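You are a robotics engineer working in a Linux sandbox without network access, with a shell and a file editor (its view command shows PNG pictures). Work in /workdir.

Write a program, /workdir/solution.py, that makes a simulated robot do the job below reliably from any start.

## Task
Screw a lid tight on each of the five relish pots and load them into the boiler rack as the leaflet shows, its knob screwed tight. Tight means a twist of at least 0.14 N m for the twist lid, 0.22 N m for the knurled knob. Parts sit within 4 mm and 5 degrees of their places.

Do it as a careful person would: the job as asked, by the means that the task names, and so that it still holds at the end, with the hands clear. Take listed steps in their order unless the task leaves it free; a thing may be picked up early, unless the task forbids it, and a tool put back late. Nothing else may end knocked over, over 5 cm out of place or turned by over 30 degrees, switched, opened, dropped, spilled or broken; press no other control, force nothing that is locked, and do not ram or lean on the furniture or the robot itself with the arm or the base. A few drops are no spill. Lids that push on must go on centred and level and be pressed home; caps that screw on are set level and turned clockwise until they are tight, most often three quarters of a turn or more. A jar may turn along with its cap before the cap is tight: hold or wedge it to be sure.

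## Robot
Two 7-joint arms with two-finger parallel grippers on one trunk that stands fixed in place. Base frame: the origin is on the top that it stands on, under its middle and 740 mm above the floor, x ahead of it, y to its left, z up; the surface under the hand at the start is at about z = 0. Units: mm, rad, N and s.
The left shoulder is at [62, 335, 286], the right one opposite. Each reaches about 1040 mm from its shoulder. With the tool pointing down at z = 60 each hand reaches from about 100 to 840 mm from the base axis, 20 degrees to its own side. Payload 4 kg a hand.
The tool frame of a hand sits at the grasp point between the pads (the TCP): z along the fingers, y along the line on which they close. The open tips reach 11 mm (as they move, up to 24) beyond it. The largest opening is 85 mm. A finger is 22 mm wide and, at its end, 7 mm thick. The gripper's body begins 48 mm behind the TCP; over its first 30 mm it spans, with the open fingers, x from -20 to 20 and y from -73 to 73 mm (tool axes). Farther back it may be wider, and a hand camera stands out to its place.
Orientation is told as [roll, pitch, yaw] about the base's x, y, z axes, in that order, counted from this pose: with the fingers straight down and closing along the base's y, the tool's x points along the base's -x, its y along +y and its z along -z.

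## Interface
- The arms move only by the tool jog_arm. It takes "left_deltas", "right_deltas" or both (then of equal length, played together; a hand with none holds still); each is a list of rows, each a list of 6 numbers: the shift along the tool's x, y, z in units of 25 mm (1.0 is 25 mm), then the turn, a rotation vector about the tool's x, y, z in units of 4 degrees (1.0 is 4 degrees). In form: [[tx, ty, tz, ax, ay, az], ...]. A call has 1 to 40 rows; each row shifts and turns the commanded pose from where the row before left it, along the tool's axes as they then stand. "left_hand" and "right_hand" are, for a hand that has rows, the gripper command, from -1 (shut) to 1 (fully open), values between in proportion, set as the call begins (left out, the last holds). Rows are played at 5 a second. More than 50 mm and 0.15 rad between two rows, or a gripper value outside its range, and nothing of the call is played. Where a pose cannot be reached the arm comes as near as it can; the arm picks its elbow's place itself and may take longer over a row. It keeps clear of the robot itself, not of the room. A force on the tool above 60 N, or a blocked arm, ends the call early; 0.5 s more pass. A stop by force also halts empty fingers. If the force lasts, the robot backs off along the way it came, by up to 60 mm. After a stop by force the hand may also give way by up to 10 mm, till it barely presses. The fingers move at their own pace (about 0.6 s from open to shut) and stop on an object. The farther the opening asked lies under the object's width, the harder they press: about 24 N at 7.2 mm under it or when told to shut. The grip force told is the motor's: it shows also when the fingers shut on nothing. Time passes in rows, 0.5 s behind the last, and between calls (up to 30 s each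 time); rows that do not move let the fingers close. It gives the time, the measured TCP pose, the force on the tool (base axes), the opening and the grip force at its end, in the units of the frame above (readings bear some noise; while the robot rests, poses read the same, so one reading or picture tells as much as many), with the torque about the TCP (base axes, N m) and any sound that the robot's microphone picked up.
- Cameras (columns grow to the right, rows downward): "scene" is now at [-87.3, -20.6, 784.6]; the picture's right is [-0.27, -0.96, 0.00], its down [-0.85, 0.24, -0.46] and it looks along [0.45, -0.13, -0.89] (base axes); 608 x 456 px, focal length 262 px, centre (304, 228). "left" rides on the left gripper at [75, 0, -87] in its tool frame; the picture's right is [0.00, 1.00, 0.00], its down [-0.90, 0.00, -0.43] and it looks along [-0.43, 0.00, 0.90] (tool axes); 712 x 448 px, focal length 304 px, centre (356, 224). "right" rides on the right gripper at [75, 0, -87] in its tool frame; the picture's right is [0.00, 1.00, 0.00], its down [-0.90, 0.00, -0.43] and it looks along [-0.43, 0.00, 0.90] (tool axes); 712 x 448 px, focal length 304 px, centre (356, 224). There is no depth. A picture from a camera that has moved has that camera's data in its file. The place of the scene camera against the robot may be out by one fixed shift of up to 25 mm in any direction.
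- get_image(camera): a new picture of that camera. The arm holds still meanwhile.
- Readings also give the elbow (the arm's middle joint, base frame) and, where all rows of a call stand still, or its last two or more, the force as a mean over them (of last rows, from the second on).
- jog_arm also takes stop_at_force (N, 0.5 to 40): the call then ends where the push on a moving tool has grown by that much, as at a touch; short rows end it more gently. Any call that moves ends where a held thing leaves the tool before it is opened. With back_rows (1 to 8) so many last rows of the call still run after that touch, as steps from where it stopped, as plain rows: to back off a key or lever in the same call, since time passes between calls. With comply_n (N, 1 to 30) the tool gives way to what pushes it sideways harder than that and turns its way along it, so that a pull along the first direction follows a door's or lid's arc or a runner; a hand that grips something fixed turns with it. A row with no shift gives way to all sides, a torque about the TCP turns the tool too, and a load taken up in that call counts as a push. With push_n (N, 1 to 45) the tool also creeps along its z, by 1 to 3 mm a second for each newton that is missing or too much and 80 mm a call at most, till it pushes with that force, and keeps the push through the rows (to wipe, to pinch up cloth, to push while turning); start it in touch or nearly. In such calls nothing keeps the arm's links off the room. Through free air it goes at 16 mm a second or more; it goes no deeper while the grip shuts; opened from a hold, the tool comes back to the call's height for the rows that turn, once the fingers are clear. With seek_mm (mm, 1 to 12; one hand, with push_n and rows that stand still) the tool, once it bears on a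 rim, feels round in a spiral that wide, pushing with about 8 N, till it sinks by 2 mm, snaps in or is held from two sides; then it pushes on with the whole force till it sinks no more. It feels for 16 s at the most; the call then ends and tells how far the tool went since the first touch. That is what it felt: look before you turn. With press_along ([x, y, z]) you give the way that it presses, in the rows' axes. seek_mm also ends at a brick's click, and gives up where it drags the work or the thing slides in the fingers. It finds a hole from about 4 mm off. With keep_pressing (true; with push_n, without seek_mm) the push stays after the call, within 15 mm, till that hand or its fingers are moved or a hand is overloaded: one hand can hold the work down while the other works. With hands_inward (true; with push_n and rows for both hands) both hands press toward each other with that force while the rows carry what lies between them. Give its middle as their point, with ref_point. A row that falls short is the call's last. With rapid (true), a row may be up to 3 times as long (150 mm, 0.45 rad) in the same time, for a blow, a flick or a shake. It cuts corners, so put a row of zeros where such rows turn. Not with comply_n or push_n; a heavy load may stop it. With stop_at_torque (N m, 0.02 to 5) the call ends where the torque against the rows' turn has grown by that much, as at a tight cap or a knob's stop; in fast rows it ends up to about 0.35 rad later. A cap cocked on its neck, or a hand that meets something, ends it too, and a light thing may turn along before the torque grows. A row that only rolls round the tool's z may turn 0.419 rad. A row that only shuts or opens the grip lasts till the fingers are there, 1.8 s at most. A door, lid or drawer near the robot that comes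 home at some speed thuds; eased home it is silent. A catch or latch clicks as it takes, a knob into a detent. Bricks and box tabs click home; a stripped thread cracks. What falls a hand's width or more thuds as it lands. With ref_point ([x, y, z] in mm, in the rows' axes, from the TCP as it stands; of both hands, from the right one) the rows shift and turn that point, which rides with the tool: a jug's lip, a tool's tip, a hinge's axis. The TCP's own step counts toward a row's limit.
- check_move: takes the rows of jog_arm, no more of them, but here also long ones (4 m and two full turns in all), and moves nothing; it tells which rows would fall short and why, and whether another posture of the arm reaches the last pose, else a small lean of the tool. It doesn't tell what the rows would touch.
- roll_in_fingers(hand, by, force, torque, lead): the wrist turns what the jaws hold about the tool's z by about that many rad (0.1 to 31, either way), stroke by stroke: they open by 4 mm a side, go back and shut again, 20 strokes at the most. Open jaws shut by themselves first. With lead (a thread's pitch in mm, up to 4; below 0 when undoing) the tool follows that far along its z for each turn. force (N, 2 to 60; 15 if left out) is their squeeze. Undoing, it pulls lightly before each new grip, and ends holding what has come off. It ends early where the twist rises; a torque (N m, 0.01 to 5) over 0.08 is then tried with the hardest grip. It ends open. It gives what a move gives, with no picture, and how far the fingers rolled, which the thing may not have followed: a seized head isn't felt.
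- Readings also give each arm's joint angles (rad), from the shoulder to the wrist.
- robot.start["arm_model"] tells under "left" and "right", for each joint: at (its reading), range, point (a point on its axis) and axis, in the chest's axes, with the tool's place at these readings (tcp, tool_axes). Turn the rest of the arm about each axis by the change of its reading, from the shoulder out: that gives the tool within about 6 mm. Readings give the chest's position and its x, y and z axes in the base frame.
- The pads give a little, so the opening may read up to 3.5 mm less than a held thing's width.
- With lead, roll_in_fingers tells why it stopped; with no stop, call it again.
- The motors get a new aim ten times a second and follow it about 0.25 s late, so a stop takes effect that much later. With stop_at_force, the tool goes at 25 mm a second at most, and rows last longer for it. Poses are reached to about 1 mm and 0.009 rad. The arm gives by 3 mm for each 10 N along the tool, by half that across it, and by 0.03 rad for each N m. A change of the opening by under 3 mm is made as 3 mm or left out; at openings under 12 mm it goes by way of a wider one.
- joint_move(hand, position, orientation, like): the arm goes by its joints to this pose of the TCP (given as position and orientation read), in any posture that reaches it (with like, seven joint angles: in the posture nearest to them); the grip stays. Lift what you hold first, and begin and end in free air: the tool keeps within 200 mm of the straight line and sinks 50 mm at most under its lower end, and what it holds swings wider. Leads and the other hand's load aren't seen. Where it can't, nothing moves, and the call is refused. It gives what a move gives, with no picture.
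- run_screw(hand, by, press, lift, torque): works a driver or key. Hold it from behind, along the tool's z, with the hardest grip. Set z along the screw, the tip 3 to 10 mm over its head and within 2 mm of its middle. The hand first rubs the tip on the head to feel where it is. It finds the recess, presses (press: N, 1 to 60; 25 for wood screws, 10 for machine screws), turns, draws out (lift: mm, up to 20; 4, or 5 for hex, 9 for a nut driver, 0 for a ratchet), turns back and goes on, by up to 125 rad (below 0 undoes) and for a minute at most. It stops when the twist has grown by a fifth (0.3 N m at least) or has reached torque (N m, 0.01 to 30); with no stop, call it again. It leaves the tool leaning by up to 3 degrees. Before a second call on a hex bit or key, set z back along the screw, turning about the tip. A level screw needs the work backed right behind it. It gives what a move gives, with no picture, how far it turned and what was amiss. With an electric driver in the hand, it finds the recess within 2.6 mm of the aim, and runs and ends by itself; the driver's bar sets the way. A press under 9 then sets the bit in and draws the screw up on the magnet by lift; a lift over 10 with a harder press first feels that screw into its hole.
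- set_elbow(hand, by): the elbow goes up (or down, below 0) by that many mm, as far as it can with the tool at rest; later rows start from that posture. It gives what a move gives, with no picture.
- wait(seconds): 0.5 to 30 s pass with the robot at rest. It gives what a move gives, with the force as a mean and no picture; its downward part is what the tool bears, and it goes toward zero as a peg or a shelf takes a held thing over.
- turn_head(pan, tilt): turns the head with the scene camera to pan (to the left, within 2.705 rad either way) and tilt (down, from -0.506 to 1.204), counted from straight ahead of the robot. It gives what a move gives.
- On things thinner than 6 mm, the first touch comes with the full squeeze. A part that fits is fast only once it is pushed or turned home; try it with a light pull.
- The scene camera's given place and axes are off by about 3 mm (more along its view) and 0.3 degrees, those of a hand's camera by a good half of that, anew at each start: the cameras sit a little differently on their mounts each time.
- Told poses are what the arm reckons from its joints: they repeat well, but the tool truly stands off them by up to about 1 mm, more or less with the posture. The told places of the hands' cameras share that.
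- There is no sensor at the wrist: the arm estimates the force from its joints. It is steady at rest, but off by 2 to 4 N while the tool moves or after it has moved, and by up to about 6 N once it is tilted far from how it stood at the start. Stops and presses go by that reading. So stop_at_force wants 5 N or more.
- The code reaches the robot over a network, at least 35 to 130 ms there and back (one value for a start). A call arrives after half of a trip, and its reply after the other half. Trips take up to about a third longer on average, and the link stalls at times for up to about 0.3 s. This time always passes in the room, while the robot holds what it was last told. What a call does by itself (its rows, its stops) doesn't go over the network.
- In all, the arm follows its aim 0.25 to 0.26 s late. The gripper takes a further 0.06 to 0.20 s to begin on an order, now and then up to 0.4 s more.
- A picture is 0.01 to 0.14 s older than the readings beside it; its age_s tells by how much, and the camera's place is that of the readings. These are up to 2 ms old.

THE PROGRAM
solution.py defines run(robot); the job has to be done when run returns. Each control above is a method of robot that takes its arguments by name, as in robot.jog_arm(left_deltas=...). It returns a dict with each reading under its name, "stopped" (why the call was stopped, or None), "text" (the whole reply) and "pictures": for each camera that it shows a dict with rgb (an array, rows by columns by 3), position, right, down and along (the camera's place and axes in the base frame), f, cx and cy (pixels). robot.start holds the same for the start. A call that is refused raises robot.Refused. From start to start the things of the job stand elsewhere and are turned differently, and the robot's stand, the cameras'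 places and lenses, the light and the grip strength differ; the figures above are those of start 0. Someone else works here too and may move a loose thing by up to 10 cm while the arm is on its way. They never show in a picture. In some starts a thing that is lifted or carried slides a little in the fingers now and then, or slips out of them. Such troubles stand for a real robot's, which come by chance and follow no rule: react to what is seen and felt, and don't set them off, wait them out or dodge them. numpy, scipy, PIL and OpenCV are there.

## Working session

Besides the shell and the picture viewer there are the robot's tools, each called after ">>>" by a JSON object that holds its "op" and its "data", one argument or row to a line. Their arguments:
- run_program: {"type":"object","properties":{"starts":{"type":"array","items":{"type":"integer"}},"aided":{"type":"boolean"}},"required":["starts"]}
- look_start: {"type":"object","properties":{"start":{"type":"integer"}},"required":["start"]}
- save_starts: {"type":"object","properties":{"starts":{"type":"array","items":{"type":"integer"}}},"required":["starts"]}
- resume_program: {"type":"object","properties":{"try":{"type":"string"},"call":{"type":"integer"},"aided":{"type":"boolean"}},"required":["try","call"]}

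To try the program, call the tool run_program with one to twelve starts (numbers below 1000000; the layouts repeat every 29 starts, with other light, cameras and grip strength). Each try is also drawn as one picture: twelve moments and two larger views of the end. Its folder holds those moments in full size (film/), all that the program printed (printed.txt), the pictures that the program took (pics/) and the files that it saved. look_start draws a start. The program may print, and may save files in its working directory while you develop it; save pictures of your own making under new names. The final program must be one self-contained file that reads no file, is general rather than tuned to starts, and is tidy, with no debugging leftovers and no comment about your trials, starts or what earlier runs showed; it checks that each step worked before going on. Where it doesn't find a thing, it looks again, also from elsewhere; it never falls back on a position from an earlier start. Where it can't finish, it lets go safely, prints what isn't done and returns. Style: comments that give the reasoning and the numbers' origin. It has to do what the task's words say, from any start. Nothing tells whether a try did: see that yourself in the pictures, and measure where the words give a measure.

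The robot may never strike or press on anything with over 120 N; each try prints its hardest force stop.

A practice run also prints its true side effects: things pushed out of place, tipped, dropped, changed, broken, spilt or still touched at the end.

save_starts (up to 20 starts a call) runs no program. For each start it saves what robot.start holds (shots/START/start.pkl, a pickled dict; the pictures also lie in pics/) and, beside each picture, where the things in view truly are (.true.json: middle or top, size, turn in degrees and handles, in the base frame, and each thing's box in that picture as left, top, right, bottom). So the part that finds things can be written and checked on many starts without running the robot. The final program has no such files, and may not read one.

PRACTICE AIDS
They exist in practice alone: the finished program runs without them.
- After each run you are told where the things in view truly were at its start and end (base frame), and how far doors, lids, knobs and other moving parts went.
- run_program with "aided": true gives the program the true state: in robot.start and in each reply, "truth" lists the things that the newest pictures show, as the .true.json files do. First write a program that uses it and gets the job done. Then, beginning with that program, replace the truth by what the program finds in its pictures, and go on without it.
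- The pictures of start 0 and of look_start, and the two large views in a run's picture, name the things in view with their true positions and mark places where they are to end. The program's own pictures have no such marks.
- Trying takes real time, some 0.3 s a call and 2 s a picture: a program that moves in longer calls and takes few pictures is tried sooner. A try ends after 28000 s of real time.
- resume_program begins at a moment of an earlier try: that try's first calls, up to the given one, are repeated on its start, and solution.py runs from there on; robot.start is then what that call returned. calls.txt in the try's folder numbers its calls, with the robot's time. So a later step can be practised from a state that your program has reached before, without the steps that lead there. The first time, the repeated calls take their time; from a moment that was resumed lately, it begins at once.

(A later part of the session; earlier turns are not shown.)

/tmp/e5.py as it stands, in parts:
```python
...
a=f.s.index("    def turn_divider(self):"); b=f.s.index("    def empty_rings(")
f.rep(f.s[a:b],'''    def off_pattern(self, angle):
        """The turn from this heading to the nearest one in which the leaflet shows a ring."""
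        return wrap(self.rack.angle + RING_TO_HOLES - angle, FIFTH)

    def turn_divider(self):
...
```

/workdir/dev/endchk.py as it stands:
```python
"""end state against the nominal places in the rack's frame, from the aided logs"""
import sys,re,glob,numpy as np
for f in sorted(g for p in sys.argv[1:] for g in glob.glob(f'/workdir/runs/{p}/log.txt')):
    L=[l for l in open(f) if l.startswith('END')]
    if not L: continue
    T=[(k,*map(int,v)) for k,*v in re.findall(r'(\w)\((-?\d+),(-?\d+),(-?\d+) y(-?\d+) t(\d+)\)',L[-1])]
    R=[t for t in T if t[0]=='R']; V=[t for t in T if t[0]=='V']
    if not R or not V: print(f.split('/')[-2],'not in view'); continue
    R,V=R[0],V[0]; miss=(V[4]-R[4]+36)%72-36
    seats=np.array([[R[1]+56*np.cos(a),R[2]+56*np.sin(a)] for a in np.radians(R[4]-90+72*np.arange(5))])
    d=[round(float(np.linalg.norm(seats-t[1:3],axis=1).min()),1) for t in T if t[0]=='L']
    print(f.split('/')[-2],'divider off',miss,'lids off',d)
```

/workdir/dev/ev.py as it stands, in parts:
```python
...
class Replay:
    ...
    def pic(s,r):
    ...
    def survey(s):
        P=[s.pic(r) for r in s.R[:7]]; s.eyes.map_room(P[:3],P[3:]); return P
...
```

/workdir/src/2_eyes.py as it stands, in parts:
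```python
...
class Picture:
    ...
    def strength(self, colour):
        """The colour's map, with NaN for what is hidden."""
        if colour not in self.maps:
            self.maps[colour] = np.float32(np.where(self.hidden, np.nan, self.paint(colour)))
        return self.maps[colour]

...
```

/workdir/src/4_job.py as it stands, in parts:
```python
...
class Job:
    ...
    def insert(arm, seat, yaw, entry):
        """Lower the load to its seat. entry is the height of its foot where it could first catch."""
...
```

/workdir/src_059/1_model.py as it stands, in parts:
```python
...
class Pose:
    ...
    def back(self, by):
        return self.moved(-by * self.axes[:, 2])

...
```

>>> {"op": "run_program", "data": {
  "starts": [248,249,250,251,252,253,254,255,256,257,258,259],
  "aided": true
}}

```text
start 248: the program ran to its end; ended at 1244 s after 736 calls; force stops 0; side effects: none; picture: runs/061_start248/film.png
truly, at the start (base frame, mm): boiler rack middle [470.0, -50.0, 52.0], turned 0.0 degrees; ring divider middle [900.0, -216.0, 26.0], turned -70.0 degrees; relish pot middle [302.0, -164.0, 34.0], turned -158.0 degrees; relish pot middle [516.0, 111.0, 34.0], turned -135.0 degrees; relish pot middle [61.0, -106.0, 34.0], turned 169.0 degrees; relish pot middle [281.0, 19.0, 34.0], turned -96.0 degrees; relish pot middle [236.0, -288.0, 34.0], turned -69.0 degrees; clamp disc middle [148.0, 73.0, 9.0], turned -171.0 degrees; twist lid middle [701.0, -41.0, 6.0], turned 65.0 degrees; twist lid middle [497.0, -205.0, 6.0], turned 107.0 degrees; twist lid middle [833.0, -18.0, 6.0], turned -125.0 degrees; twist lid middle [665.0, -211.0, 6.0], turned 141.0 degrees; twist lid middle [635.0, 114.0, 6.0], turned 2.0 degrees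; knurled knob middle [884.0, 111.0, 17.0], turned -162.0 degrees; leaflet middle [480.0, 287.0, 133.0], turned -5.0 degrees
truly, at the end (base frame, mm): boiler rack middle [470.0, -51.0, 52.0], turned 0.0 degrees; ring divider middle [471.0, -57.0, 30.0], turned 1.0 degrees; relish pot middle [438.0, -6.0, 38.0], turned -47.0 degrees; relish pot middle [524.0, -68.0, 38.0], turned -140.0 degrees; relish pot middle [471.0, -107.0, 38.0], turned -179.0 degrees; relish pot middle [503.0, -5.0, 38.0], turned -87.0 degrees; relish pot middle [418.0, -68.0, 38.0], turned -35.0 degrees; clamp disc middle [470.0, -51.0, 84.0], turned 141.0 degrees; twist lid middle [503.0, -5.0, 69.0], turned 0.0 degrees; twist lid middle [524.0, -68.0, 69.0], turned 63.0 degrees; twist lid middle [471.0, -107.0, 69.0], turned 127.0 degrees; twist lid middle [418.0, -68.0, 69.0], turned 76.0 degrees; twist lid middle [438.0, -6.0, 69.0], turned -80.0 degrees; knurled knob middle [470.0, -51.0, 110.0], turned -93.0 degrees; leaflet middle [480.0, 287.0, 133.0], turned -5.0 degrees
The rack is loaded.

start 249: the program ran to its end; ended at 1188 s after 608 calls; force stops 0; side effects: none; picture: runs/061_start249/film.png
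truly, at the start (base frame, mm): boiler rack middle [300.0, 80.0, 52.0], turned -90.0 degrees; ring divider middle [431.0, -326.0, 26.0], turned -50.0 degrees; relish pot middle [251.0, 371.0, 34.0], turned -97.0 degrees; relish pot middle [335.0, 280.0, 34.0], turned 123.0 degrees; relish pot middle [480.0, 434.0, 34.0], turned 110.0 degrees; relish pot middle [383.0, 376.0, 34.0], turned -46.0 degrees; relish pot middle [193.0, 524.0, 34.0], turned -43.0 degrees; clamp disc middle [335.0, 545.0, 9.0], turned -76.0 degrees; twist lid middle [451.0, -34.0, 6.0], turned -66.0 degrees; twist lid middle [354.0, -157.0, 6.0], turned -11.0 degrees; twist lid middle [365.0, -62.0, 6.0], turned 173.0 degrees; twist lid middle [140.0, -1.0, 6.0], turned 50.0 degrees; twist lid middle [442.0, 219.0, 6.0], turned 76.0 degrees; knurled knob middle [147.0, -91.0, 17.0], turned 135.0 degrees; leaflet middle [629.0, 111.0, 133.0], turned -93.0 degrees
truly, at the end (base frame, mm): boiler rack middle [301.0, 81.0, 52.0], turned -90.0 degrees; ring divider middle [300.0, 76.0, 30.0], turned -18.0 degrees; relish pot middle [284.0, 135.0, 38.0], turned -161.0 degrees; relish pot middle [345.0, 114.0, 38.0], turned -170.0 degrees; relish pot middle [284.0, 27.0, 38.0], turned 8.0 degrees; relish pot middle [246.0, 82.0, 38.0], turned -43.0 degrees; relish pot middle [347.0, 47.0, 38.0], turned -118.0 degrees; clamp disc middle [301.0, 81.0, 84.0], turned -160.0 degrees; twist lid middle [246.0, 82.0, 69.0], turned 159.0 degrees; twist lid middle [347.0, 47.0, 69.0], turned -70.0 degrees; twist lid middle [345.0, 114.0, 69.0], turned 93.0 degrees; twist lid middle [284.0, 135.0, 69.0], turned -82.0 degrees; twist lid middle [284.0, 27.0, 69.0], turned -6.0 degrees; knurled knob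 middle [301.0, 81.0, 110.0], turned -97.0 degrees
The rack is loaded.

start 250: the program ran to its end; ended at 1177 s after 622 calls; force stops 0; side effects: none; picture: runs/061_start250/film.png
truly, at the start (base frame, mm): boiler rack middle [358.0, -137.0, 52.0], turned 179.0 degrees; ring divider middle [370.0, -549.0, 26.0], turned -109.0 degrees; relish pot middle [191.0, 57.0, 34.0], turned -87.0 degrees; relish pot middle [272.0, 168.0, 34.0], turned -99.0 degrees; relish pot middle [435.0, 15.0, 34.0], turned -158.0 degrees; relish pot middle [146.0, 158.0, 34.0], turned 171.0 degrees; relish pot middle [338.0, 38.0, 34.0], turned -12.0 degrees; clamp disc middle [463.0, 188.0, 9.0], turned -179.0 degrees; twist lid middle [136.0, -241.0, 6.0], turned 0.0 degrees; twist lid middle [123.0, -133.0, 6.0], turned 117.0 degrees; twist lid middle [408.0, -378.0, 6.0], turned -84.0 degrees; twist lid middle [316.0, -300.0, 6.0], turned -52.0 degrees; knurled knob middle [162.0, -362.0, 17.0], turned 170.0 degrees; leaflet middle [627.0, -177.0, 133.0], turned -92.0 degrees
truly, at the end (base frame, mm): boiler rack middle [359.0, -138.0, 52.0], turned 179.0 degrees; ring divider middle [356.0, -142.0, 30.0], turned -37.0 degrees; relish pot middle [324.0, -182.0, 38.0], turned -85.0 degrees; relish pot middle [391.0, -184.0, 38.0], turned -104.0 degrees; relish pot middle [361.0, -82.0, 38.0], turned -100.0 degrees; relish pot middle [414.0, -122.0, 38.0], turned -94.0 degrees; relish pot middle [307.0, -120.0, 38.0], turned -58.0 degrees; clamp disc middle [359.0, -139.0, 84.0], turned 143.0 degrees; twist lid middle [324.0, -182.0, 69.0], turned -139.0 degrees; twist lid middle [307.0, -120.0, 69.0], turned 104.0 degrees; twist lid middle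 [414.0, -122.0, 69.0], turned -128.0 degrees; twist lid middle [391.0, -184.0, 69.0], turned -131.0 degrees; twist lid middle [361.0, -82.0, 69.0], turned -56.0 degrees; knurled knob middle [359.0, -138.0, 110.0], turned -105.0 degrees
The rack is loaded.

start 251: the program ran to its end; ended at 1539 s after 789 calls; force stops 0; side effects: none; picture: runs/061_start251/film.png
truly, at the start (base frame, mm): boiler rack middle [297.0, -153.0, 52.0], turned 91.0 degrees; ring divider middle [270.0, -560.0, 26.0], turned 146.0 degrees; relish pot middle [218.0, 23.0, 34.0], turned -39.0 degrees; relish pot middle [65.0, 187.0, 34.0], turned -152.0 degrees; relish pot middle [194.0, 171.0, 34.0], turned -90.0 degrees; relish pot middle [403.0, 93.0, 34.0], turned 83.0 degrees; relish pot middle [283.0, 179.0, 34.0], turned -131.0 degrees; clamp disc middle [231.0, 371.0, 9.0], turned 15.0 degrees; twist lid middle [245.0, -318.0, 6.0], turned -150.0 degrees; twist lid middle [149.0, -216.0, 6.0], turned -64.0 degrees; twist lid middle [164.0, -353.0, 6.0], turned -173.0 degrees; twist lid middle [434.0, -349.0, 6.0], turned -57.0 degrees; twist lid middle [444.0, -257.0, 6.0], turned -170.0 degrees; knurled knob middle [340.0, -346.0, 17.0], turned 39.0 degrees; leaflet middle [629.0, -143.0, 133.0], turned -78.0 degrees
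truly, at the end (base frame, mm): boiler rack middle [296.0, -153.0, 52.0], turned 90.0 degrees; ring divider middle [292.0, -149.0, 30.0], turned -126.0 degrees; relish pot middle [250.0, -119.0, 38.0], turned -121.0 degrees; relish pot middle [313.0, -99.0, 38.0], turned -162.0 degrees; relish pot middle [353.0, -153.0, 38.0], turned -32.0 degrees; relish pot middle [314.0, -205.0, 38.0], turned 155.0 degrees; relish pot middle [252.0, -185.0, 38.0], turned 120.0 degrees; clamp disc middle [296.0, -152.0, 84.0], turned -63.0 degrees; twist lid middle [314.0, -205.0, 69.0], turned 126.0 degrees; twist lid middle [250.0, -119.0, 69.0], turned -114.0 degrees; twist lid middle [252.0, -185.0, 69.0], turned 140.0 degrees; twist lid middle [353.0, -153.0, 69.0], turned -144.0 degrees; twist lid middle [313.0, -99.0, 69.0], turned -72.0 degrees; knurled knob middle [296.0, -153.0, 110.0], turned 164.0 degrees
lifting a pot to tighten its lid: the lid does not show on its pot
lifting a pot to tighten its lid: the lid does not show on its pot
tightening a lid: the lid's thread has not taken
retrieving a part: no clear way for the left arm
clearing up: joint_move was refused: it found no way there; nothing moved
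The rack is loaded.

start 252: the program ran to its end; ended at 1203 s after 693 calls; force stops 0; side effects: none; picture: runs/061_start252/film.png
truly, at the start (base frame, mm): boiler rack middle [477.0, 80.0, 52.0], turned -179.0 degrees; ring divider middle [43.0, 158.0, 26.0], turned -12.0 degrees; relish pot middle [631.0, 5.0, 34.0], turned 174.0 degrees; relish pot middle [718.0, 260.0, 34.0], turned 125.0 degrees; relish pot middle [774.0, 62.0, 34.0], turned 58.0 degrees; relish pot middle [762.0, -102.0, 34.0], turned 64.0 degrees; relish pot middle [627.0, 255.0, 34.0], turned -52.0 degrees; clamp disc middle [946.0, -1.0, 9.0], turned -166.0 degrees; twist lid middle [315.0, 116.0, 6.0], turned 100.0 degrees; twist lid middle [193.0, 77.0, 6.0], turned -16.0 degrees; twist lid middle [284.0, 195.0, 6.0], turned 176.0 degrees; twist lid middle [188.0, -151.0, 6.0], turned 27.0 degrees; twist lid middle [326.0, -3.0, 6.0], turned -149.0 degrees; knurled knob middle [249.0, -1.0, 17.0], turned 106.0 degrees; leaflet middle [472.0, -214.0, 133.0], turned -177.0 degrees
truly, at the end (base frame, mm): boiler rack middle [477.0, 80.0, 52.0], turned -179.0 degrees; ring divider middle [471.0, 82.0, 30.0], turned -106.0 degrees; relish pot middle [511.0, 37.0, 38.0], turned -79.0 degrees; relish pot middle [423.0, 95.0, 38.0], turned 126.0 degrees; relish pot middle [476.0, 137.0, 38.0], turned 7.0 degrees; relish pot middle [445.0, 35.0, 38.0], turned 112.0 degrees; relish pot middle [530.0, 99.0, 38.0], turned -3.0 degrees; clamp disc middle [477.0, 81.0, 84.0], turned -173.0 degrees; twist lid middle [511.0, 37.0, 69.0], turned -13.0 degrees; twist lid middle [423.0, 95.0, 69.0], turned -50.0 degrees; twist lid middle [476.0, 137.0, 69.0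], turned 126.0 degrees; twist lid middle [445.0, 35.0, 69.0], turned 69.0 degrees; twist lid middle [530.0, 99.0, 69.0], turned 97.0 degrees; knurled knob middle [477.0, 80.0, 110.0], turned -126.0 degrees; leaflet middle [472.0, -214.0, 133.0], turned -177.0 degrees
setting the disc: the left arm stopped in row 6 (left hand): the held thing left the tool; the commanded pose is now the measured one
The rack is loaded.

start 253: the program ran to its end; ended at 1237 s after 735 calls; force stops 0; side effects: none; picture: runs/061_start253/film.png
truly, at the start (base frame, mm): boiler rack middle [470.0, -50.0, 52.0], turned 0.0 degrees; ring divider middle [912.0, -102.0, 26.0], turned -83.0 degrees; relish pot middle [311.0, -125.0, 34.0], turned -111.0 degrees; relish pot middle [-1.0, -100.0, 34.0], turned 76.0 degrees; relish pot middle [87.0, -81.0, 34.0], turned -108.0 degrees; relish pot middle [279.0, -36.0, 34.0], turned -23.0 degrees; relish pot middle [312.0, -316.0, 34.0], turned 111.0 degrees; clamp disc middle [90.0, 161.0, 9.0], turned 163.0 degrees; twist lid middle [543.0, -221.0, 6.0], turned 148.0 degrees; twist lid middle [863.0, 81.0, 6.0], turned -131.0 degrees; twist lid middle [715.0, -128.0, 6.0], turned -80.0 degrees; twist lid middle [751.0, 36.0, 6.0], turned -164.0 degrees; twist lid middle [274.0, 59.0, 6.0], turned -9.0 degrees; knurled knob middle [610.0, 89.0, 17.0], turned 41.0 degrees; leaflet middle [545.0, 262.0, 133.0], turned 0.0 degrees
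truly, at the end (base frame, mm): boiler rack middle [470.0, -50.0, 52.0], turned 0.0 degrees; ring divider middle [465.0, -52.0, 30.0], turned -73.0 degrees; relish pot middle [504.0, -7.0, 38.0], turned -69.0 degrees; relish pot middle [524.0, -69.0, 38.0], turned 177.0 degrees; relish pot middle [469.0, -107.0, 38.0], turned -140.0 degrees; relish pot middle [438.0, -4.0, 38.0], turned 76.0 degrees; relish pot middle [417.0, -67.0, 38.0], turned 140.0 degrees; clamp disc middle [470.0, -50.0, 84.0], turned 140.0 degrees; twist lid middle [504.0, -7.0, 69.0], turned 115.0 degrees; twist lid middle [524.0, -69.0, 69.0], turned 135.0 degrees; twist lid middle [417.0, -67.0, 69.0], turned -166.0 degrees; twist lid middle [469.0, -107.0, 69.0], turned 84.0 degrees; twist lid middle [438.0, -4.0, 69.0], turned -109.0 degrees; knurled knob middle [470.0, -50.0, 110.0], turned 136.0 degrees; leaflet middle [545.0, 262.0, 133.0], turned 0.0 degrees
lifting a pot to tighten its lid: the left arm stopped in row 7 (left hand): the held thing left the tool; the commanded pose is now the measured one
The rack is loaded.

start 254: the program ran to its end; ended at 1238 s after 633 calls; force stops 0; side effects: none; picture: runs/061_start254/film.png
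truly, at the start (base frame, mm): boiler rack middle [336.0, 185.0, 52.0], turned -105.0 degrees; ring divider middle [375.0, -293.0, 26.0], turned -32.0 degrees; relish pot middle [444.0, 467.0, 34.0], turned 28.0 degrees; relish pot middle [176.0, 369.0, 34.0], turned -13.0 degrees; relish pot middle [431.0, 351.0, 34.0], turned -70.0 degrees; relish pot middle [313.0, 373.0, 34.0], turned -71.0 degrees; relish pot middle [330.0, 474.0, 34.0], turned 97.0 degrees; clamp disc middle [453.0, 639.0, 9.0], turned -36.0 degrees; twist lid middle [134.0, 138.0, 6.0], turned 85.0 degrees; twist lid middle [230.0, -77.0, 6.0], turned -70.0 degrees; twist lid middle [131.0, 26.0, 6.0], turned 56.0 degrees; twist lid middle [392.0, -69.0, 6.0], turned -86.0 degrees; twist lid middle [312.0, -23.0, 6.0], turned -78.0 degrees; knurled knob middle [400.0, 7.0, 17.0], turned -161.0 degrees; leaflet middle [620.0, 240.0, 133.0], turned -84.0 degrees
truly, at the end (base frame, mm): boiler rack middle [336.0, 185.0, 52.0], turned -106.0 degrees; ring divider middle [339.0, 182.0, 30.0], turned 39.0 degrees; relish pot middle [387.0, 206.0, 38.0], turned 35.0 degrees; relish pot middle [304.0, 139.0, 38.0], turned 102.0 degrees; relish pot middle [282.0, 202.0, 38.0], turned -79.0 degrees; relish pot middle [334.0, 242.0, 38.0], turned -147.0 degrees; relish pot middle [370.0, 142.0, 38.0], turned 39.0 degrees; clamp disc middle [335.0, 186.0, 84.0], turned -103.0 degrees; twist lid middle [334.0, 242.0, 69.0], turned 14.0 degrees; twist lid middle [387.0, 206.0, 69.0], turned 169.0 degrees; twist lid middle [304.0, 139.0, 69.0], turned 2.0 degrees; twist lid middle [370.0, 142.0, 69.0], turned -176.0 degrees; twist lid middle [282.0, 202.0, 69.0], turned -142.0 degrees; knurled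 knob middle [336.0, 185.0, 110.0], turned -53.0 degrees; leaflet middle [529.0, -730.0, 133.0], turned -90.0 degrees
seating a pot: the left arm stopped in row 5 (left hand): the held thing left the tool; the commanded pose is now the measured one
seating a pot: the pot has slipped in the fingers
The rack is loaded.

start 255: the program ran to its end; ended at 1189 s after 670 calls; force stops 0; side effects: none; picture: runs/061_start255/film.png
truly, at the start (base frame, mm): boiler rack middle [523.0, 37.0, 52.0], turned -178.0 degrees; ring divider middle [56.0, 166.0, 26.0], turned 169.0 degrees; relish pot middle [624.0, 232.0, 34.0], turned 80.0 degrees; relish pot middle [718.0, 239.0, 34.0], turned -96.0 degrees; relish pot middle [901.0, 91.0, 34.0], turned 65.0 degrees; relish pot middle [747.0, 71.0, 34.0], turned -110.0 degrees; relish pot middle [694.0, -75.0, 34.0], turned 45.0 degrees; clamp disc middle [896.0, -60.0, 9.0], turned 44.0 degrees; twist lid middle [428.0, 210.0, 6.0], turned -20.0 degrees; twist lid middle [277.0, 147.0, 6.0], turned -168.0 degrees; twist lid middle [367.0, 29.0, 6.0], turned 163.0 degrees; twist lid middle [346.0, -72.0, 6.0], turned 180.0 degrees; twist lid middle [255.0, -73.0, 6.0], turned 178.0 degrees; knurled knob middle [523.0, 225.0, 17.0], turned -51.0 degrees; leaflet middle [528.0, -285.0, 133.0], turned -173.0 degrees
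truly, at the end (base frame, mm): boiler rack middle [523.0, 37.0, 52.0], turned -178.0 degrees; ring divider middle [527.0, 33.0, 30.0], turned 37.0 degrees; relish pot middle [558.0, -7.0, 38.0], turned 61.0 degrees; relish pot middle [521.0, 94.0, 38.0], turned -163.0 degrees; relish pot middle [471.0, 53.0, 38.0], turned 99.0 degrees; relish pot middle [576.0, 57.0, 38.0], turned -30.0 degrees; relish pot middle [492.0, -8.0, 38.0], turned 101.0 degrees; clamp disc middle [524.0, 38.0, 84.0], turned 45.0 degrees; twist lid middle [558.0, -7.0, 69.0], turned -131.0 degrees; twist lid middle [521.0, 94.0, 69.0], turned 152.0 degrees; twist lid middle [492.0, -8.0, 69.0], turned 93.0 degrees; twist lid middle [576.0, 57.0, 69.0], turned 169.0 degrees; twist lid middle [471.0, 53.0, 69.0], turned 132.0 degrees; knurled knob middle [523.0, 37.0, 110.0], turned 31.0 degrees; leaflet middle [528.0, -285.0, 133.0], turned -173.0 degrees
The rack is loaded.

start 256: the program ran to its end; ended at 1295 s after 749 calls; force stops 0; side effects: none; picture: runs/061_start256/film.png
truly, at the start (base frame, mm): boiler rack middle [470.0, -65.0, 52.0], turned -2.0 degrees; ring divider middle [889.0, -102.0, 26.0], turned -84.0 degrees; relish pot middle [301.0, -37.0, 34.0], turned -17.0 degrees; relish pot middle [385.0, -232.0, 34.0], turned 60.0 degrees; relish pot middle [119.0, -186.0, 34.0], turned 140.0 degrees; relish pot middle [107.0, -70.0, 34.0], turned 96.0 degrees; relish pot middle [377.0, 85.0, 34.0], turned -61.0 degrees; clamp disc middle [106.0, 154.0, 9.0], turned 56.0 degrees; twist lid middle [619.0, -305.0, 6.0], turned -23.0 degrees; twist lid middle [627.0, 60.0, 6.0], turned 90.0 degrees; twist lid middle [526.0, 90.0, 6.0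], turned -5.0 degrees; twist lid middle [677.0, -44.0, 6.0], turned -176.0 degrees; twist lid middle [745.0, 51.0, 6.0], turned -138.0 degrees; knurled knob middle [497.0, -298.0, 17.0], turned 122.0 degrees; leaflet middle [444.0, 287.0, 133.0], turned -1.0 degrees
truly, at the end (base frame, mm): boiler rack middle [471.0, -65.0, 52.0], turned -2.0 degrees; ring divider middle [466.0, -67.0, 30.0], turned -74.0 degrees; relish pot middle [505.0, -20.0, 38.0], turned -39.0 degrees; relish pot middle [418.0, -81.0, 38.0], turned 79.0 degrees; relish pot middle [524.0, -83.0, 38.0], turned -178.0 degrees; relish pot middle [470.0, -120.0, 38.0], turned 94.0 degrees; relish pot middle [439.0, -18.0, 38.0], turned -59.0 degrees; clamp disc middle [470.0, -64.0, 84.0], turned 4.0 degrees; twist lid middle [470.0, -120.0, 69.0], turned -121.0 degrees; twist lid middle [439.0, -18.0, 69.0], turned -20.0 degrees; twist lid middle [505.0, -20.0, 69.0], turned -106.0 degrees; twist lid middle [418.0, -81.0, 69.0], turned 94.0 degrees; twist lid middle [524.0, -83.0, 69.0], turned 132.0 degrees; knurled knob middle [471.0, -65.0, 110.0], turned -113.0 degrees; leaflet middle [444.0, 287.0, 133.0], turned -1.0 degrees
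The rack is loaded.

start 257: the program ran to its end; ended at 579 s after 352 calls; force stops 0; side effects: none; picture: runs/061_start257/film.png
truly, at the start (base frame, mm): boiler rack middle [462.0, -61.0, 52.0], turned 3.0 degrees; ring divider middle [934.0, -44.0, 26.0], turned 31.0 degrees; relish pot middle [282.0, -245.0, 34.0], turned -92.0 degrees; relish pot middle [147.0, -17.0, 34.0], turned -89.0 degrees; relish pot middle [-8.0, -151.0, 34.0], turned -164.0 degrees; relish pot middle [251.0, 29.0, 34.0], turned 0.0 degrees; relish pot middle [294.0, -111.0, 34.0], turned 147.0 degrees; clamp disc middle [102.0, 190.0, 9.0], turned -7.0 degrees; twist lid middle [649.0, -70.0, 6.0], turned -35.0 degrees; twist lid middle [611.0, 118.0, 6.0], turned 57.0 degrees; twist lid middle [428.0, 113.0, 6.0], turned 121.0 degrees; twist lid middle [713.0, -219.0, 6.0], turned 153.0 degrees; twist lid middle [485.0, -281.0, 6.0], turned 43.0 degrees; knurled knob middle [772.0, 68.0, 17.0], turned -124.0 degrees; leaflet middle [502.0, 273.0, 133.0], turned 1.0 degrees
truly, at the end (base frame, mm): boiler rack middle [462.0, -61.0, 52.0], turned 3.0 degrees; ring divider middle [934.0, -44.0, 26.0], turned 31.0 degrees; relish pot middle [282.0, -245.0, 34.0], turned -92.0 degrees; relish pot middle [147.0, -17.0, 34.0], turned -89.0 degrees; relish pot middle [-8.0, -151.0, 34.0], turned -164.0 degrees; relish pot middle [251.0, 29.0, 34.0], turned 0.0 degrees; relish pot middle [294.0, -111.0, 34.0], turned 147.0 degrees; clamp disc middle [102.0, 190.0, 9.0], turned -7.0 degrees; twist lid middle [649.0, -70.0, 6.0], turned -35.0 degrees; twist lid middle [611.0, 118.0, 6.0], turned 57.0 degrees; twist lid middle [428.0, 113.0, 6.0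], turned 121.0 degrees; twist lid middle [713.0, -219.0, 6.0], turned 153.0 degrees; twist lid middle [485.0, -281.0, 6.0], turned 43.0 degrees; knurled knob middle [772.0, 68.0, 17.0], turned -124.0 degrees; leaflet middle [502.0, 273.0, 133.0], turned 1.0 degrees
finding the parts: could not measure the rack
finding the parts: the left arm stopped in row 21 (left hand): the arm was blocked (hand on something outside); the commanded pose is now the measured one
finding the parts: could not measure the rack
finding the parts: the left arm stopped in row 21 (left hand): the arm was blocked (forearm on something outside); the commanded pose is now the measured one
finding the parts: could not measure the rack
finding the parts: the left arm stopped in row 21 (left hand): the arm was blocked (hand on something outside); the commanded pose is now the measured one
finding the parts: could not measure the rack
finding the parts: the left arm stopped in row 21 (left hand): the arm was blocked (hand on something outside); the commanded pose is now the measured one
drawing back: the left arm stopped in row 5 (left hand): the arm was blocked (hand on something outside); the commanded pose is now the measured one
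Not done: finding the parts, setting the divider, turning the divider, fetching the pots, setting the lids, setting the disc, setting the knob, tightening the knob

start 258: the program ran to its end; ended at 1641 s after 867 calls; force stops 0; side effects: none; picture: runs/061_start258/film.png
truly, at the start (base frame, mm): boiler rack middle [300.0, 180.0, 52.0], turned -90.0 degrees; ring divider middle [435.0, -210.0, 26.0], turned -99.0 degrees; relish pot middle [161.0, 329.0, 34.0], turned 148.0 degrees; relish pot middle [366.0, 410.0, 34.0], turned -87.0 degrees; relish pot middle [253.0, 355.0, 34.0], turned 150.0 degrees; clamp disc middle [375.0, 586.0, 9.0], turned 179.0 degrees; twist lid middle [221.0, -100.0, 6.0], turned -54.0 degrees; twist lid middle [473.0, 43.0, 6.0], turned -110.0 degrees; twist lid middle [303.0, -13.0, 6.0], turned 166.0 degrees; twist lid middle [143.0, 237.0, 6.0], turned -98.0 degrees; twist lid middle [179.0, 1.0, 6.0], turned -136.0 degrees; knurled knob middle [443.0, -64.0, 17.0], turned 65.0 degrees; leaflet middle [630.0, 172.0, 133.0], turned -91.0 degrees
truly, at the end (base frame, mm): boiler rack middle [299.0, 182.0, 52.0], turned -91.0 degrees; ring divider middle [297.0, 177.0, 30.0], turned -20.0 degrees; relish pot middle [243.0, 183.0, 38.0], turned 163.0 degrees; relish pot middle [281.0, 130.0, 38.0], turned -175.0 degrees; relish pot middle [343.0, 148.0, 38.0], turned 172.0 degrees; relish pot middle [283.0, 236.0, 38.0], turned 80.0 degrees; relish pot middle [346.0, 215.0, 38.0], turned 157.0 degrees; clamp disc middle [298.0, 183.0, 84.0], turned 103.0 degrees; twist lid middle [346.0, 215.0, 69.0], turned -149.0 degrees; twist lid middle [343.0, 148.0, 69.0], turned -179.0 degrees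; twist lid middle [243.0, 183.0, 69.0], turned 126.0 degrees; twist lid middle [283.0, 236.0, 69.0], turned -59.0 degrees; twist lid middle [281.0, 130.0, 69.0], turned 160.0 degrees; knurled knob middle [299.0, 182.0, 110.0], turned 179.0 degrees; leaflet middle [529.0, -730.0, 133.0], turned -90.0 degrees
seating a pot: the left arm stopped in row 5 (left hand): the held thing left the tool; the commanded pose is now the measured one
lifting a pot to tighten its lid: the right arm stopped in row 7 (right hand): the held thing left the tool; the commanded pose is now the measured one
fetching the pots: no closed pot can be brought to the rack
fetching the pots: no closed pot can be brought to the rack
fetching the pots: no closed pot can be brought to the rack
The rack is loaded.

start 259: the program ran to its end; ended at 1785 s after 969 calls; force stops 0; side effects: none; picture: runs/061_start259/film.png
truly, at the start (base frame, mm): boiler rack middle [275.0, -17.0, 52.0], turned -97.0 degrees; ring divider middle [444.0, -432.0, 26.0], turned 129.0 degrees; relish pot middle [382.0, 208.0, 34.0], turned -89.0 degrees; relish pot middle [263.0, 148.0, 34.0], turned -80.0 degrees; relish pot middle [160.0, 308.0, 34.0], turned 108.0 degrees; relish pot middle [294.0, 292.0, 34.0], turned 100.0 degrees; relish pot middle [495.0, 245.0, 34.0], turned -122.0 degrees; clamp disc middle [464.0, 392.0, 9.0], turned 25.0 degrees; twist lid middle [225.0, -339.0, 6.0], turned 179.0 degrees; twist lid middle [149.0, -273.0, 6.0], turned -85.0 degrees; twist lid middle [263.0, -180.0, 6.0], turned -108.0 degrees; twist lid middle [400.0, -199.0, 6.0], turned -76.0 degrees; twist lid middle [96.0, -73.0, 6.0], turned -108.0 degrees; knurled knob middle [431.0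, -108.0, 17.0], turned 166.0 degrees; leaflet middle [638.0, -30.0, 133.0], turned -94.0 degrees
truly, at the end (base frame, mm): boiler rack middle [282.0, 1.0, 52.0], turned -105.0 degrees; ring divider middle [282.0, 6.0, 30.0], turned -178.0 degrees; relish pot middle [229.0, 16.0, 38.0], turned -59.0 degrees; relish pot middle [281.0, 57.0, 38.0], turned -108.0 degrees; relish pot middle [316.0, -43.0, 38.0], turned -134.0 degrees; relish pot middle [251.0, -45.0, 38.0], turned -3.0 degrees; relish pot middle [336.0, 20.0, 38.0], turned 119.0 degrees; clamp disc middle [283.0, 2.0, 84.0], turned -41.0 degrees; twist lid middle [336.0, 20.0, 69.0], turned 100.0 degrees; twist lid middle [316.0, -43.0, 69.0], turned -175.0 degrees; twist lid middle [281.0, 57.0, 69.0], turned 146.0 degrees; twist lid middle [251.0, -45.0, 69.0], turned -126.0 degrees; twist lid middle [229.0, 16.0, 69.0], turned -112.0 degrees; knurled knob middle [282.0, 1.0, 110.0], turned -108.0 degrees
seating a pot: the left arm stopped in row 8 (left hand): the held thing left the tool; the commanded pose is now the measured one
lifting a pot to tighten its lid: the lid does not show on its pot
setting the lids: no lid is in sight
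setting the disc: the left arm stopped in row 5 (left hand): the held thing left the tool; the commanded pose is now the measured one
The rack is loaded.
```

```bash
cd /workdir && python dev/endchk.py '061_*'
```

```text
061_start248 divider off 1 lids off [0.7, 0.8, 1.0, 1.3, 1.0]
061_start249 divider off 0 lids off [1.4, 1.3, 1.3, 0.8, 0.8]
061_start250 divider off 0 lids off [1.5, 1.0, 1.5, 0.2, 1.0]
061_start251 divider off 0 lids off [1.4, 1.3, 1.6, 1.0, 0.8]
061_start252 divider off 1 lids off [1.7, 1.4, 1.0, 0.9, 0.8]
061_start253 divider off -1 lids off [2.5, 1.8, 0.4, 1.4, 1.1]
061_start254 divider off 1 lids off [1.0, 2.5, 0.8, 1.2, 1.6]
061_start255 divider off -1 lids off [0.5, 1.0, 1.5, 0.9, 1.9]
061_start256 divider off 0 lids off [1.4, 0.9, 1.0, 1.0, 1.2]
061_start257 divider off 28 lids off [133.0, 177.4, 130.5, 243.7, 165.3]
061_start258 divider off -1 lids off [1.4, 0.8, 0.0, 0.6, 1.0]
061_start259 divider off -1 lids off [2.0, 1.3, 1.9, 1.1, 1.2]
```

```bash
cd /workdir && sed -E 's/ q \[[^]]*\]//; s/ Tz.* w / w /' runs/061_start257/log.txt | cut -c1-170 | sed -n '18,75p'; python - <<'E'
import json
R=[json.loads(l) for l in open('/workdir/runs/061_start257/pics.jsonl')]
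for r in R[7:9]: print(r['n'],[(t[0],[round(x) for x in t[1][:2]]) for t in r['things']])
E
```

```text
17 PIC right begin/look
18 34.3 r  begin/go dz-62 a0  [434.1, -264.4, 401.0] F [1.8, -1.4, 2.2] w 85.3 0.1   
20 55.3 r  begin/true_up/travel/park/take_way dz0 a35  [404.3, -490.5, 399.8] F [-0.2, 0.3, -0.1] w 85.3 0.1   
22 57.8 l  begin/true_up/travel/take_way dz62 a32  [464.4, 184.6, 337.2] F [-0.1, 1.0, 2.8] w 85.3 0.1   
23 60.0 l  begin/true_up/travel/take_way dz75 a38  [479.6, 75.8, 261.9] F [-0.5, 0.6, 1.5] w 85.3 0.0   
24 60.9 l set_e true_up/travel/take_way/lift_elbow dz0 a0 {'by': 300} [479.5, 76.0, 262.0] F [-0.6, 0.7, 1.5] w 85.3 0.0  ['left hand out of reach, approached as far as t
25 63.1 l  begin/true_up/travel/take_way dz75 a38  [464.8, -42.7, 187.2] F [1.3, 2.6, 1.6] w 85.3 0.0   
26 64.3 l set_e true_up/travel/take_way/lift_elbow dz0 a0 {'by': 300} [465.2, -42.6, 187.0] F [-0.3, 1.6, 1.1] w 85.3 0.1  ['left hand out of reach, approached as far as 
27 65.7 l  begin/true_up/travel/take_way dz12 a6  [462.1, -63.3, 175.0] F [0.9, -0.2, 0.8] w 85.3 0.1   
28 66.6 l set_e true_up/travel/take_way/lift_elbow dz0 a0 {'by': 300} [462.1, -63.3, 175.2] F [0.9, -0.3, 0.8] w 85.3 0.1  ['left hand out of reach, approached as far as 
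29 PIC left begin/true_up/look
    RACK True [0.9, 0.9] moved [0.0, 0.0] err [-2.4, -1.4, 0.0] yaw 3.0 tilt 0.0
31 69.7 l  begin/true_up/travel/take_way dz0 a-33  [461.7, -63.3, 175.2] F [0.0, 0.1, 1.1] w 85.3 0.1   
32 71.8 l  begin/true_up/travel/take_way dz0 a-40  [461.1, -62.6, 175.3] F [-0.1, 0.7, 1.4] w 85.3 0.1   
33 74.0 l  begin/true_up/travel/take_way dz0 a-40  [460.4, -63.3, 174.9] F [0.3, 1.0, 1.6] w 85.3 0.0   
34 76.2 l  begin/true_up/travel/take_way dz0 a-40  [459.6, -62.3, 174.5] F [0.7, -0.4, 1.6] w 85.3 0.0   
35 77.5 l set_e true_up/travel/take_way/lift_elbow dz0 a0 {'by': 300} [459.8, -62.4, 174.8] F [0.7, 1.0, 1.7] w 85.3 0.1  ['left hand out of reach, approached as far as t
36 78.9 l  begin/true_up/travel/take_way dz-0 a-7  [459.2, -62.3, 175.1] F [0.9, 0.2, 0.5] w 85.3 0.0   
37 PIC left begin/true_up/look
    RACK True [0.9, 0.9] moved [0.0, 0.0] err [-0.1, 1.4, 0.0] yaw 3.0 tilt 0.0
39 82.0 l  begin/true_up/travel/park/take_way dz-75 a12  [494.7, 82.6, 250.4] F [-0.3, 0.5, 2.5] w 85.3 0.1   
40 84.2 l  begin/true_up/travel/park/take_way dz-112 a18  [462.9, 274.4, 362.4] F [-0.7, 1.0, 1.0] w 85.3 0.2   
41 85.8 l  begin/true_up/travel/park/take_way dz-38 a6  [440.2, 330.2, 399.8] F [0.1, 0.0, 1.1] w 85.3 0.1   
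43 90.5 r  begin/true_up/travel/take_way dz225 a21  [460.9, -60.1, 174.4] F [0.7, 0.2, -0.5] w 85.3 0.1   
44 PIC right begin/true_up/look
    RACK False [0.01, 0.01] moved [0.0, 0.0] err [-1.6, 0.1, 0.0] yaw 3.0 tilt 0.0
46 92.9 r  begin/true_up/travel/take_way dz-0 a0  [460.9, -60.1, 174.5] F [0.9, 0.4, -0.5] w 85.3 0.1   
47 PIC right begin/true_up/look
    RACK False [0.01, 0.01] moved [0.0, 0.0] err [-1.6, 0.1, 0.0] yaw 3.0 tilt 0.0
49 95.4 r  begin/true_up/travel/take_way dz-0 a0  [461.0, -61.1, 174.9] F [0.3, -1.4, 1.7] w 85.3 0.0   
50 PIC right begin/true_up/look
    RACK False [0.01, 0.01] moved [0.0, 0.0] err [-1.6, 0.1, 0.0] yaw 3.0 tilt 0.0
52 97.7 r  begin/true_up/travel/take_way dz-0 a0  [461.0, -61.1, 174.9] F [0.0, -1.4, 1.9] w 85.3 0.1   
53 PIC right begin/true_up/look
    RACK False [0.01, 0.01] moved [0.0, 0.0] err [-1.6, 0.1, 0.0] yaw 3.0 tilt 0.0
55 100.1 r  begin/true_up/travel/take_way dz-0 a0  [459.9, -60.7, 175.0] F [1.1, -2.2, 0.6] w 85.3 0.1   
56 PIC right begin/true_up/look
    RACK False [0.01, 0.01] moved [0.0, 0.0] err [-1.6, 0.1, 0.0] yaw 3.0 tilt 0.0
58 102.7 r  begin/true_up/travel/take_way dz0 a0  [459.9, -60.7, 174.9] F [1.0, -2.3, 0.7] w 85.3 0.1   
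59 PIC right begin/true_up/look
    RACK False [0.01, 0.01] moved [0.0, 0.0] err [-1.6, 0.1, 0.0] yaw 3.0 tilt 0.0
>>> finding the parts: could not measure the rack
===== clearing up call 59 real 154 cpu 25
60 104.3 r  recover/go dz-10 a-0  [460.8, -61.2, 185.3] F [-1.6, -0.2, -0.1] w 85.3 0.0   
===== finding the parts call 60 real 155 cpu 25
61 105.5 l  begin dz-0 a-0  [440.2, 330.2, 399.7] F [0.0, 0.1, 1.2] w 85.3 0.0   
62 108.1 r  begin dz-215 a-0  [461.1, -62.0, 400.4] F [0.5, -0.5, 0.0] w 85.3 0.1   
63 109.4 l joint begin/unwind dz0 a0  [433.9, 264.1, 399.6] F [0.4, 1.4, 1.0] w 85.3 0.1   
64 114.1 r joint begin/unwind dz0 a0  [434.2, -264.3, 399.9] F [1.6, 0.2, 0.0] w 85.3 0.1   
65 115.6 r turn_ begin/from_head dz0 a0 {'pan': -0.6, 'tilt': 1.15} [434.3, -264.1, 399.7] F [1.4, 0.2, 0.2] w 85.3 0.0   
66 PIC scene begin/from_head
67 117.6 r turn_ begin/from_head dz0 a0 {'pan': 0.6, 'tilt': 1.15} [434.3, -264.1, 399.7] F [1.3, 0.0, -0.2] w 85.3 0.0   
68 PIC scene begin/from_head
69 119.2 r turn_ begin/from_head dz0 a0 {'pan': 0.0, 'tilt': 1.15} [434.3, -264.1, 399.7] F [1.6, 0.3, 0.1] w 85.3 0.0   
70 PIC scene begin/from_head
71 PIC left begin/look
72 121.9 l  begin/go dz45 a0  [611.4, 232.6, 401.0] F [1.5, 1.2, 5.1] w 85.3 0.0   
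73 PIC left begin/look
29 [('rack', [462, -63]), ('disc', [104, 190]), ('pot', [250, 28]), ('pot', [147, -18]), ('pot', [-10, -156]), ('pot', [282, -248]), ('pot', [295, -113]), ('lid', [714, -222]), ('lid', [649, -72]), ('lid', [611, 116]), ('lid', [429, 112]), ('lid', [485, -284]), ('knob', [772, 69]), ('divider', [933, -41]), ('lid', [34, 262]), ('lid', [1049, -370])]
37 [('rack', [460, -62]), ('disc', [104, 190]), ('pot', [250, 28]), ('pot', [147, -18]), ('pot', [-10, -156]), ('pot', [282, -248]), ('pot', [295, -113]), ('lid', [714, -222]), ('lid', [649, -72]), ('lid', [609, 118]), ('lid', [429, 112]), ('lid', [485, -284]), ('knob', [772, 69]), ('divider', [933, -41]), ('lid', [34, 262]), ('lid', [1049, -370])]
```

```bash
cd /workdir && cat > /tmp/k.py <<'E'
import sys; sys.path.insert(0,'/workdir/dev')
from ev import *
X=Replay('061_start257'); P=X.survey()
print(X.room.table.low,X.room.table.high,X.room.leaflet.front,np.degrees(atan2(*X.room.leaflet.back[1::-1])),dict(X.eyes.shifts))
print([(t.kind.name,t.foot[:2].round().tolist(),round(t.blur,1)) for t in X.room.loose])
P=[P[1],P[3],X.pic(X.R[7])]
rows=[np.hstack([cv2.resize(i,(480,310)) for i in (p.rgb,np.dstack([np.uint8(np.nan_to_num(p.strength('grey'),nan=0.5)*255)]*3),np.dstack([np.uint8(np.nan_to_num(p.strength('table'),nan=0.5)*255)]*3))]) for p in P]
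cv2.imwrite('/workdir/v/a.png',np.vstack(rows)[...,::-1])
E
python /tmp/k.py; sed -n 279,297p src/2_eyes.py
```

```text
(np.float64(-140.0), np.float64(-840.0)) (np.float64(1080.0), np.float64(470.0)) [500.875 174.375   0.   ] 90.75922234617256 {'scene': array([  4.70568604,   2.30583196, -10.37255997]), 'left': array([0., 0., 0.]), 'right': array([0., 0., 0.])}
[('rack', [462.0, -63.0], np.float64(9.5)), ('disc', [104.0, 190.0], np.float64(6.3)), ('pot', [250.0, 28.0], np.float64(5.9)), ('pot', [147.0, -18.0], np.float64(6.6)), ('pot', [-10.0, -156.0], np.float64(7.8)), ('pot', [282.0, -248.0], np.float64(8.8)), ('pot', [295.0, -113.0], np.float64(6.4)), ('lid', [714.0, -222.0], np.float64(6.9)), ('lid', [649.0, -72.0], np.float64(6.0)), ('lid', [611.0, 116.0], np.float64(5.3)), ('lid', [429.0, 112.0], np.float64(5.1)), ('lid', [485.0, -284.0], np.float64(7.4)), ('knob', [772.0, 69.0], np.float64(5.6)), ('divider', [933.0, -41.0], np.float64(6.6)), ('lid', [34.0, 262.0], np.float64(8.5)), ('lid', [1049.0, -370.0], np.float64(6.8))]
        for _ in range(kind.count + 5):
            if scores.max() < least / 2.5:
                break
            first = places[scores.argmax()]
            scores[np.hypot(*(places - first)[:, :2].T) < 1.7 * kind.radius] = 0
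            place = fit_near(picture, Thing(kind, first[:3], first[3]), 4)
            thing = Thing(kind, place[:3], place[3], blur=np.linalg.norm(place[:3] - picture.position) / 100)
            if picture.likeness(kind, place, 0.85) > 1 and picture.stands_free(thing) and not picture.bare(thing):
                found.append(thing)
                picture = picture.without([hull(thing, margin=-3.0)])
    return found


HEAD_PANS = (-0.6, 0.6, 0.0)   # together these views cover the table


class Eyes:
    """Takes the pictures, and keeps the room's list of things in line with them."""
```

View /workdir/v/a.png

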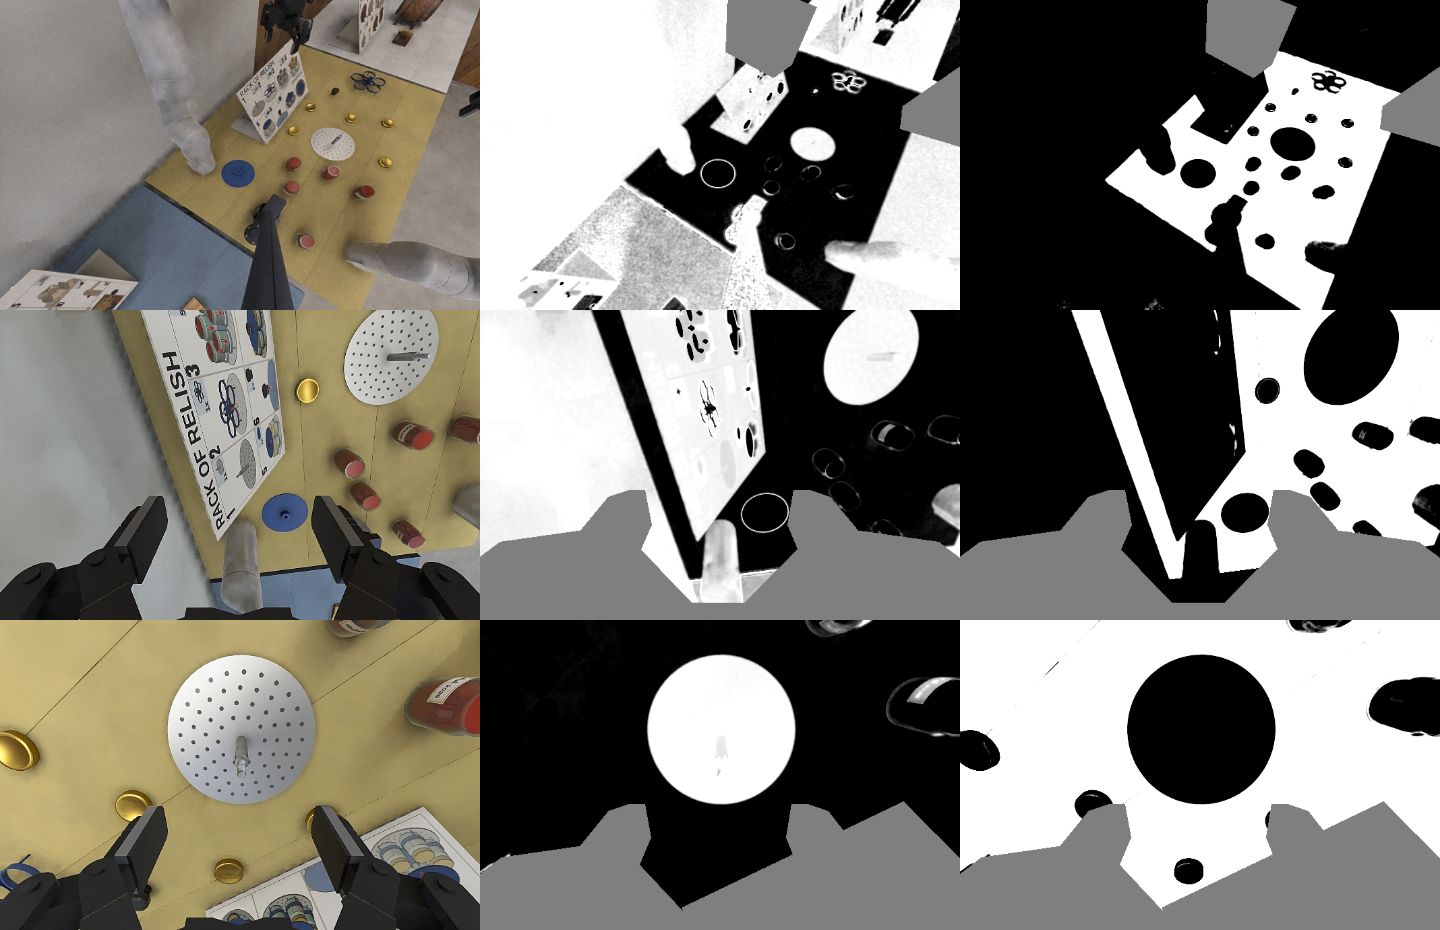

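```bash
cd /workdir && cat > /tmp/k.py <<'E'
import sys; sys.path.insert(0,'/workdir/dev')
from ev import *
X=Replay('061_start257'); P=X.survey()
P=[P[5],P[6],X.pic(X.R[9])]
for k,t in X.eyes.tints.items():
    g=cv2.GaussianBlur(t,(0,0),1.5); r,c=np.unravel_index(g.argmax(),t.shape); print(k,-0.27+0.01*r,-0.63+0.01*c,g.max())
rows=[np.hstack([cv2.resize(i,(400,252)) for i in (p.rgb,np.dstack([np.uint8(np.nan_to_num(p.strength('table'),nan=0.5)*255)]*3))]) for p in P]
cv2.imwrite('/workdir/v/a.png',np.vstack(rows)[...,::-1])
for p in P:
    l=np.log(cv2.GaussianBlur(np.float32(p.rgb),(0,0),3)+4)
    print([np.round([l[v,u,0]-l[v,u,1],l[v,u,2]-l[v,u,1]],2).tolist() for v,u in((100,60),(60,200),(100,600),(250,356))])
E
python /tmp/k.py
```

```text
scene 0.14 -0.43 5173.6903603751
left 0.08999999999999997 -0.4 8336.600128368898
right 0.26 -0.24 799.2771943502745
[[0.4099999964237213, -0.41999998688697815], [0.33000001311302185, -0.20999999344348907], [0.36000001430511475, -0.23999999463558197], [0.44999998807907104, -0.6499999761581421]]
[[0.4699999988079071, -0.6700000166893005], [0.4399999976158142, -0.6299999952316284], [0.36000001430511475, -0.25], [0.41999998688697815, -0.6100000143051147]]
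[[0.4300000071525574, -0.6200000047683716], [0.4300000071525574, -0.6399999856948853], [0.4399999976158142, -0.6100000143051147], [0.3400000035762787, -0.2199999988079071]]
```

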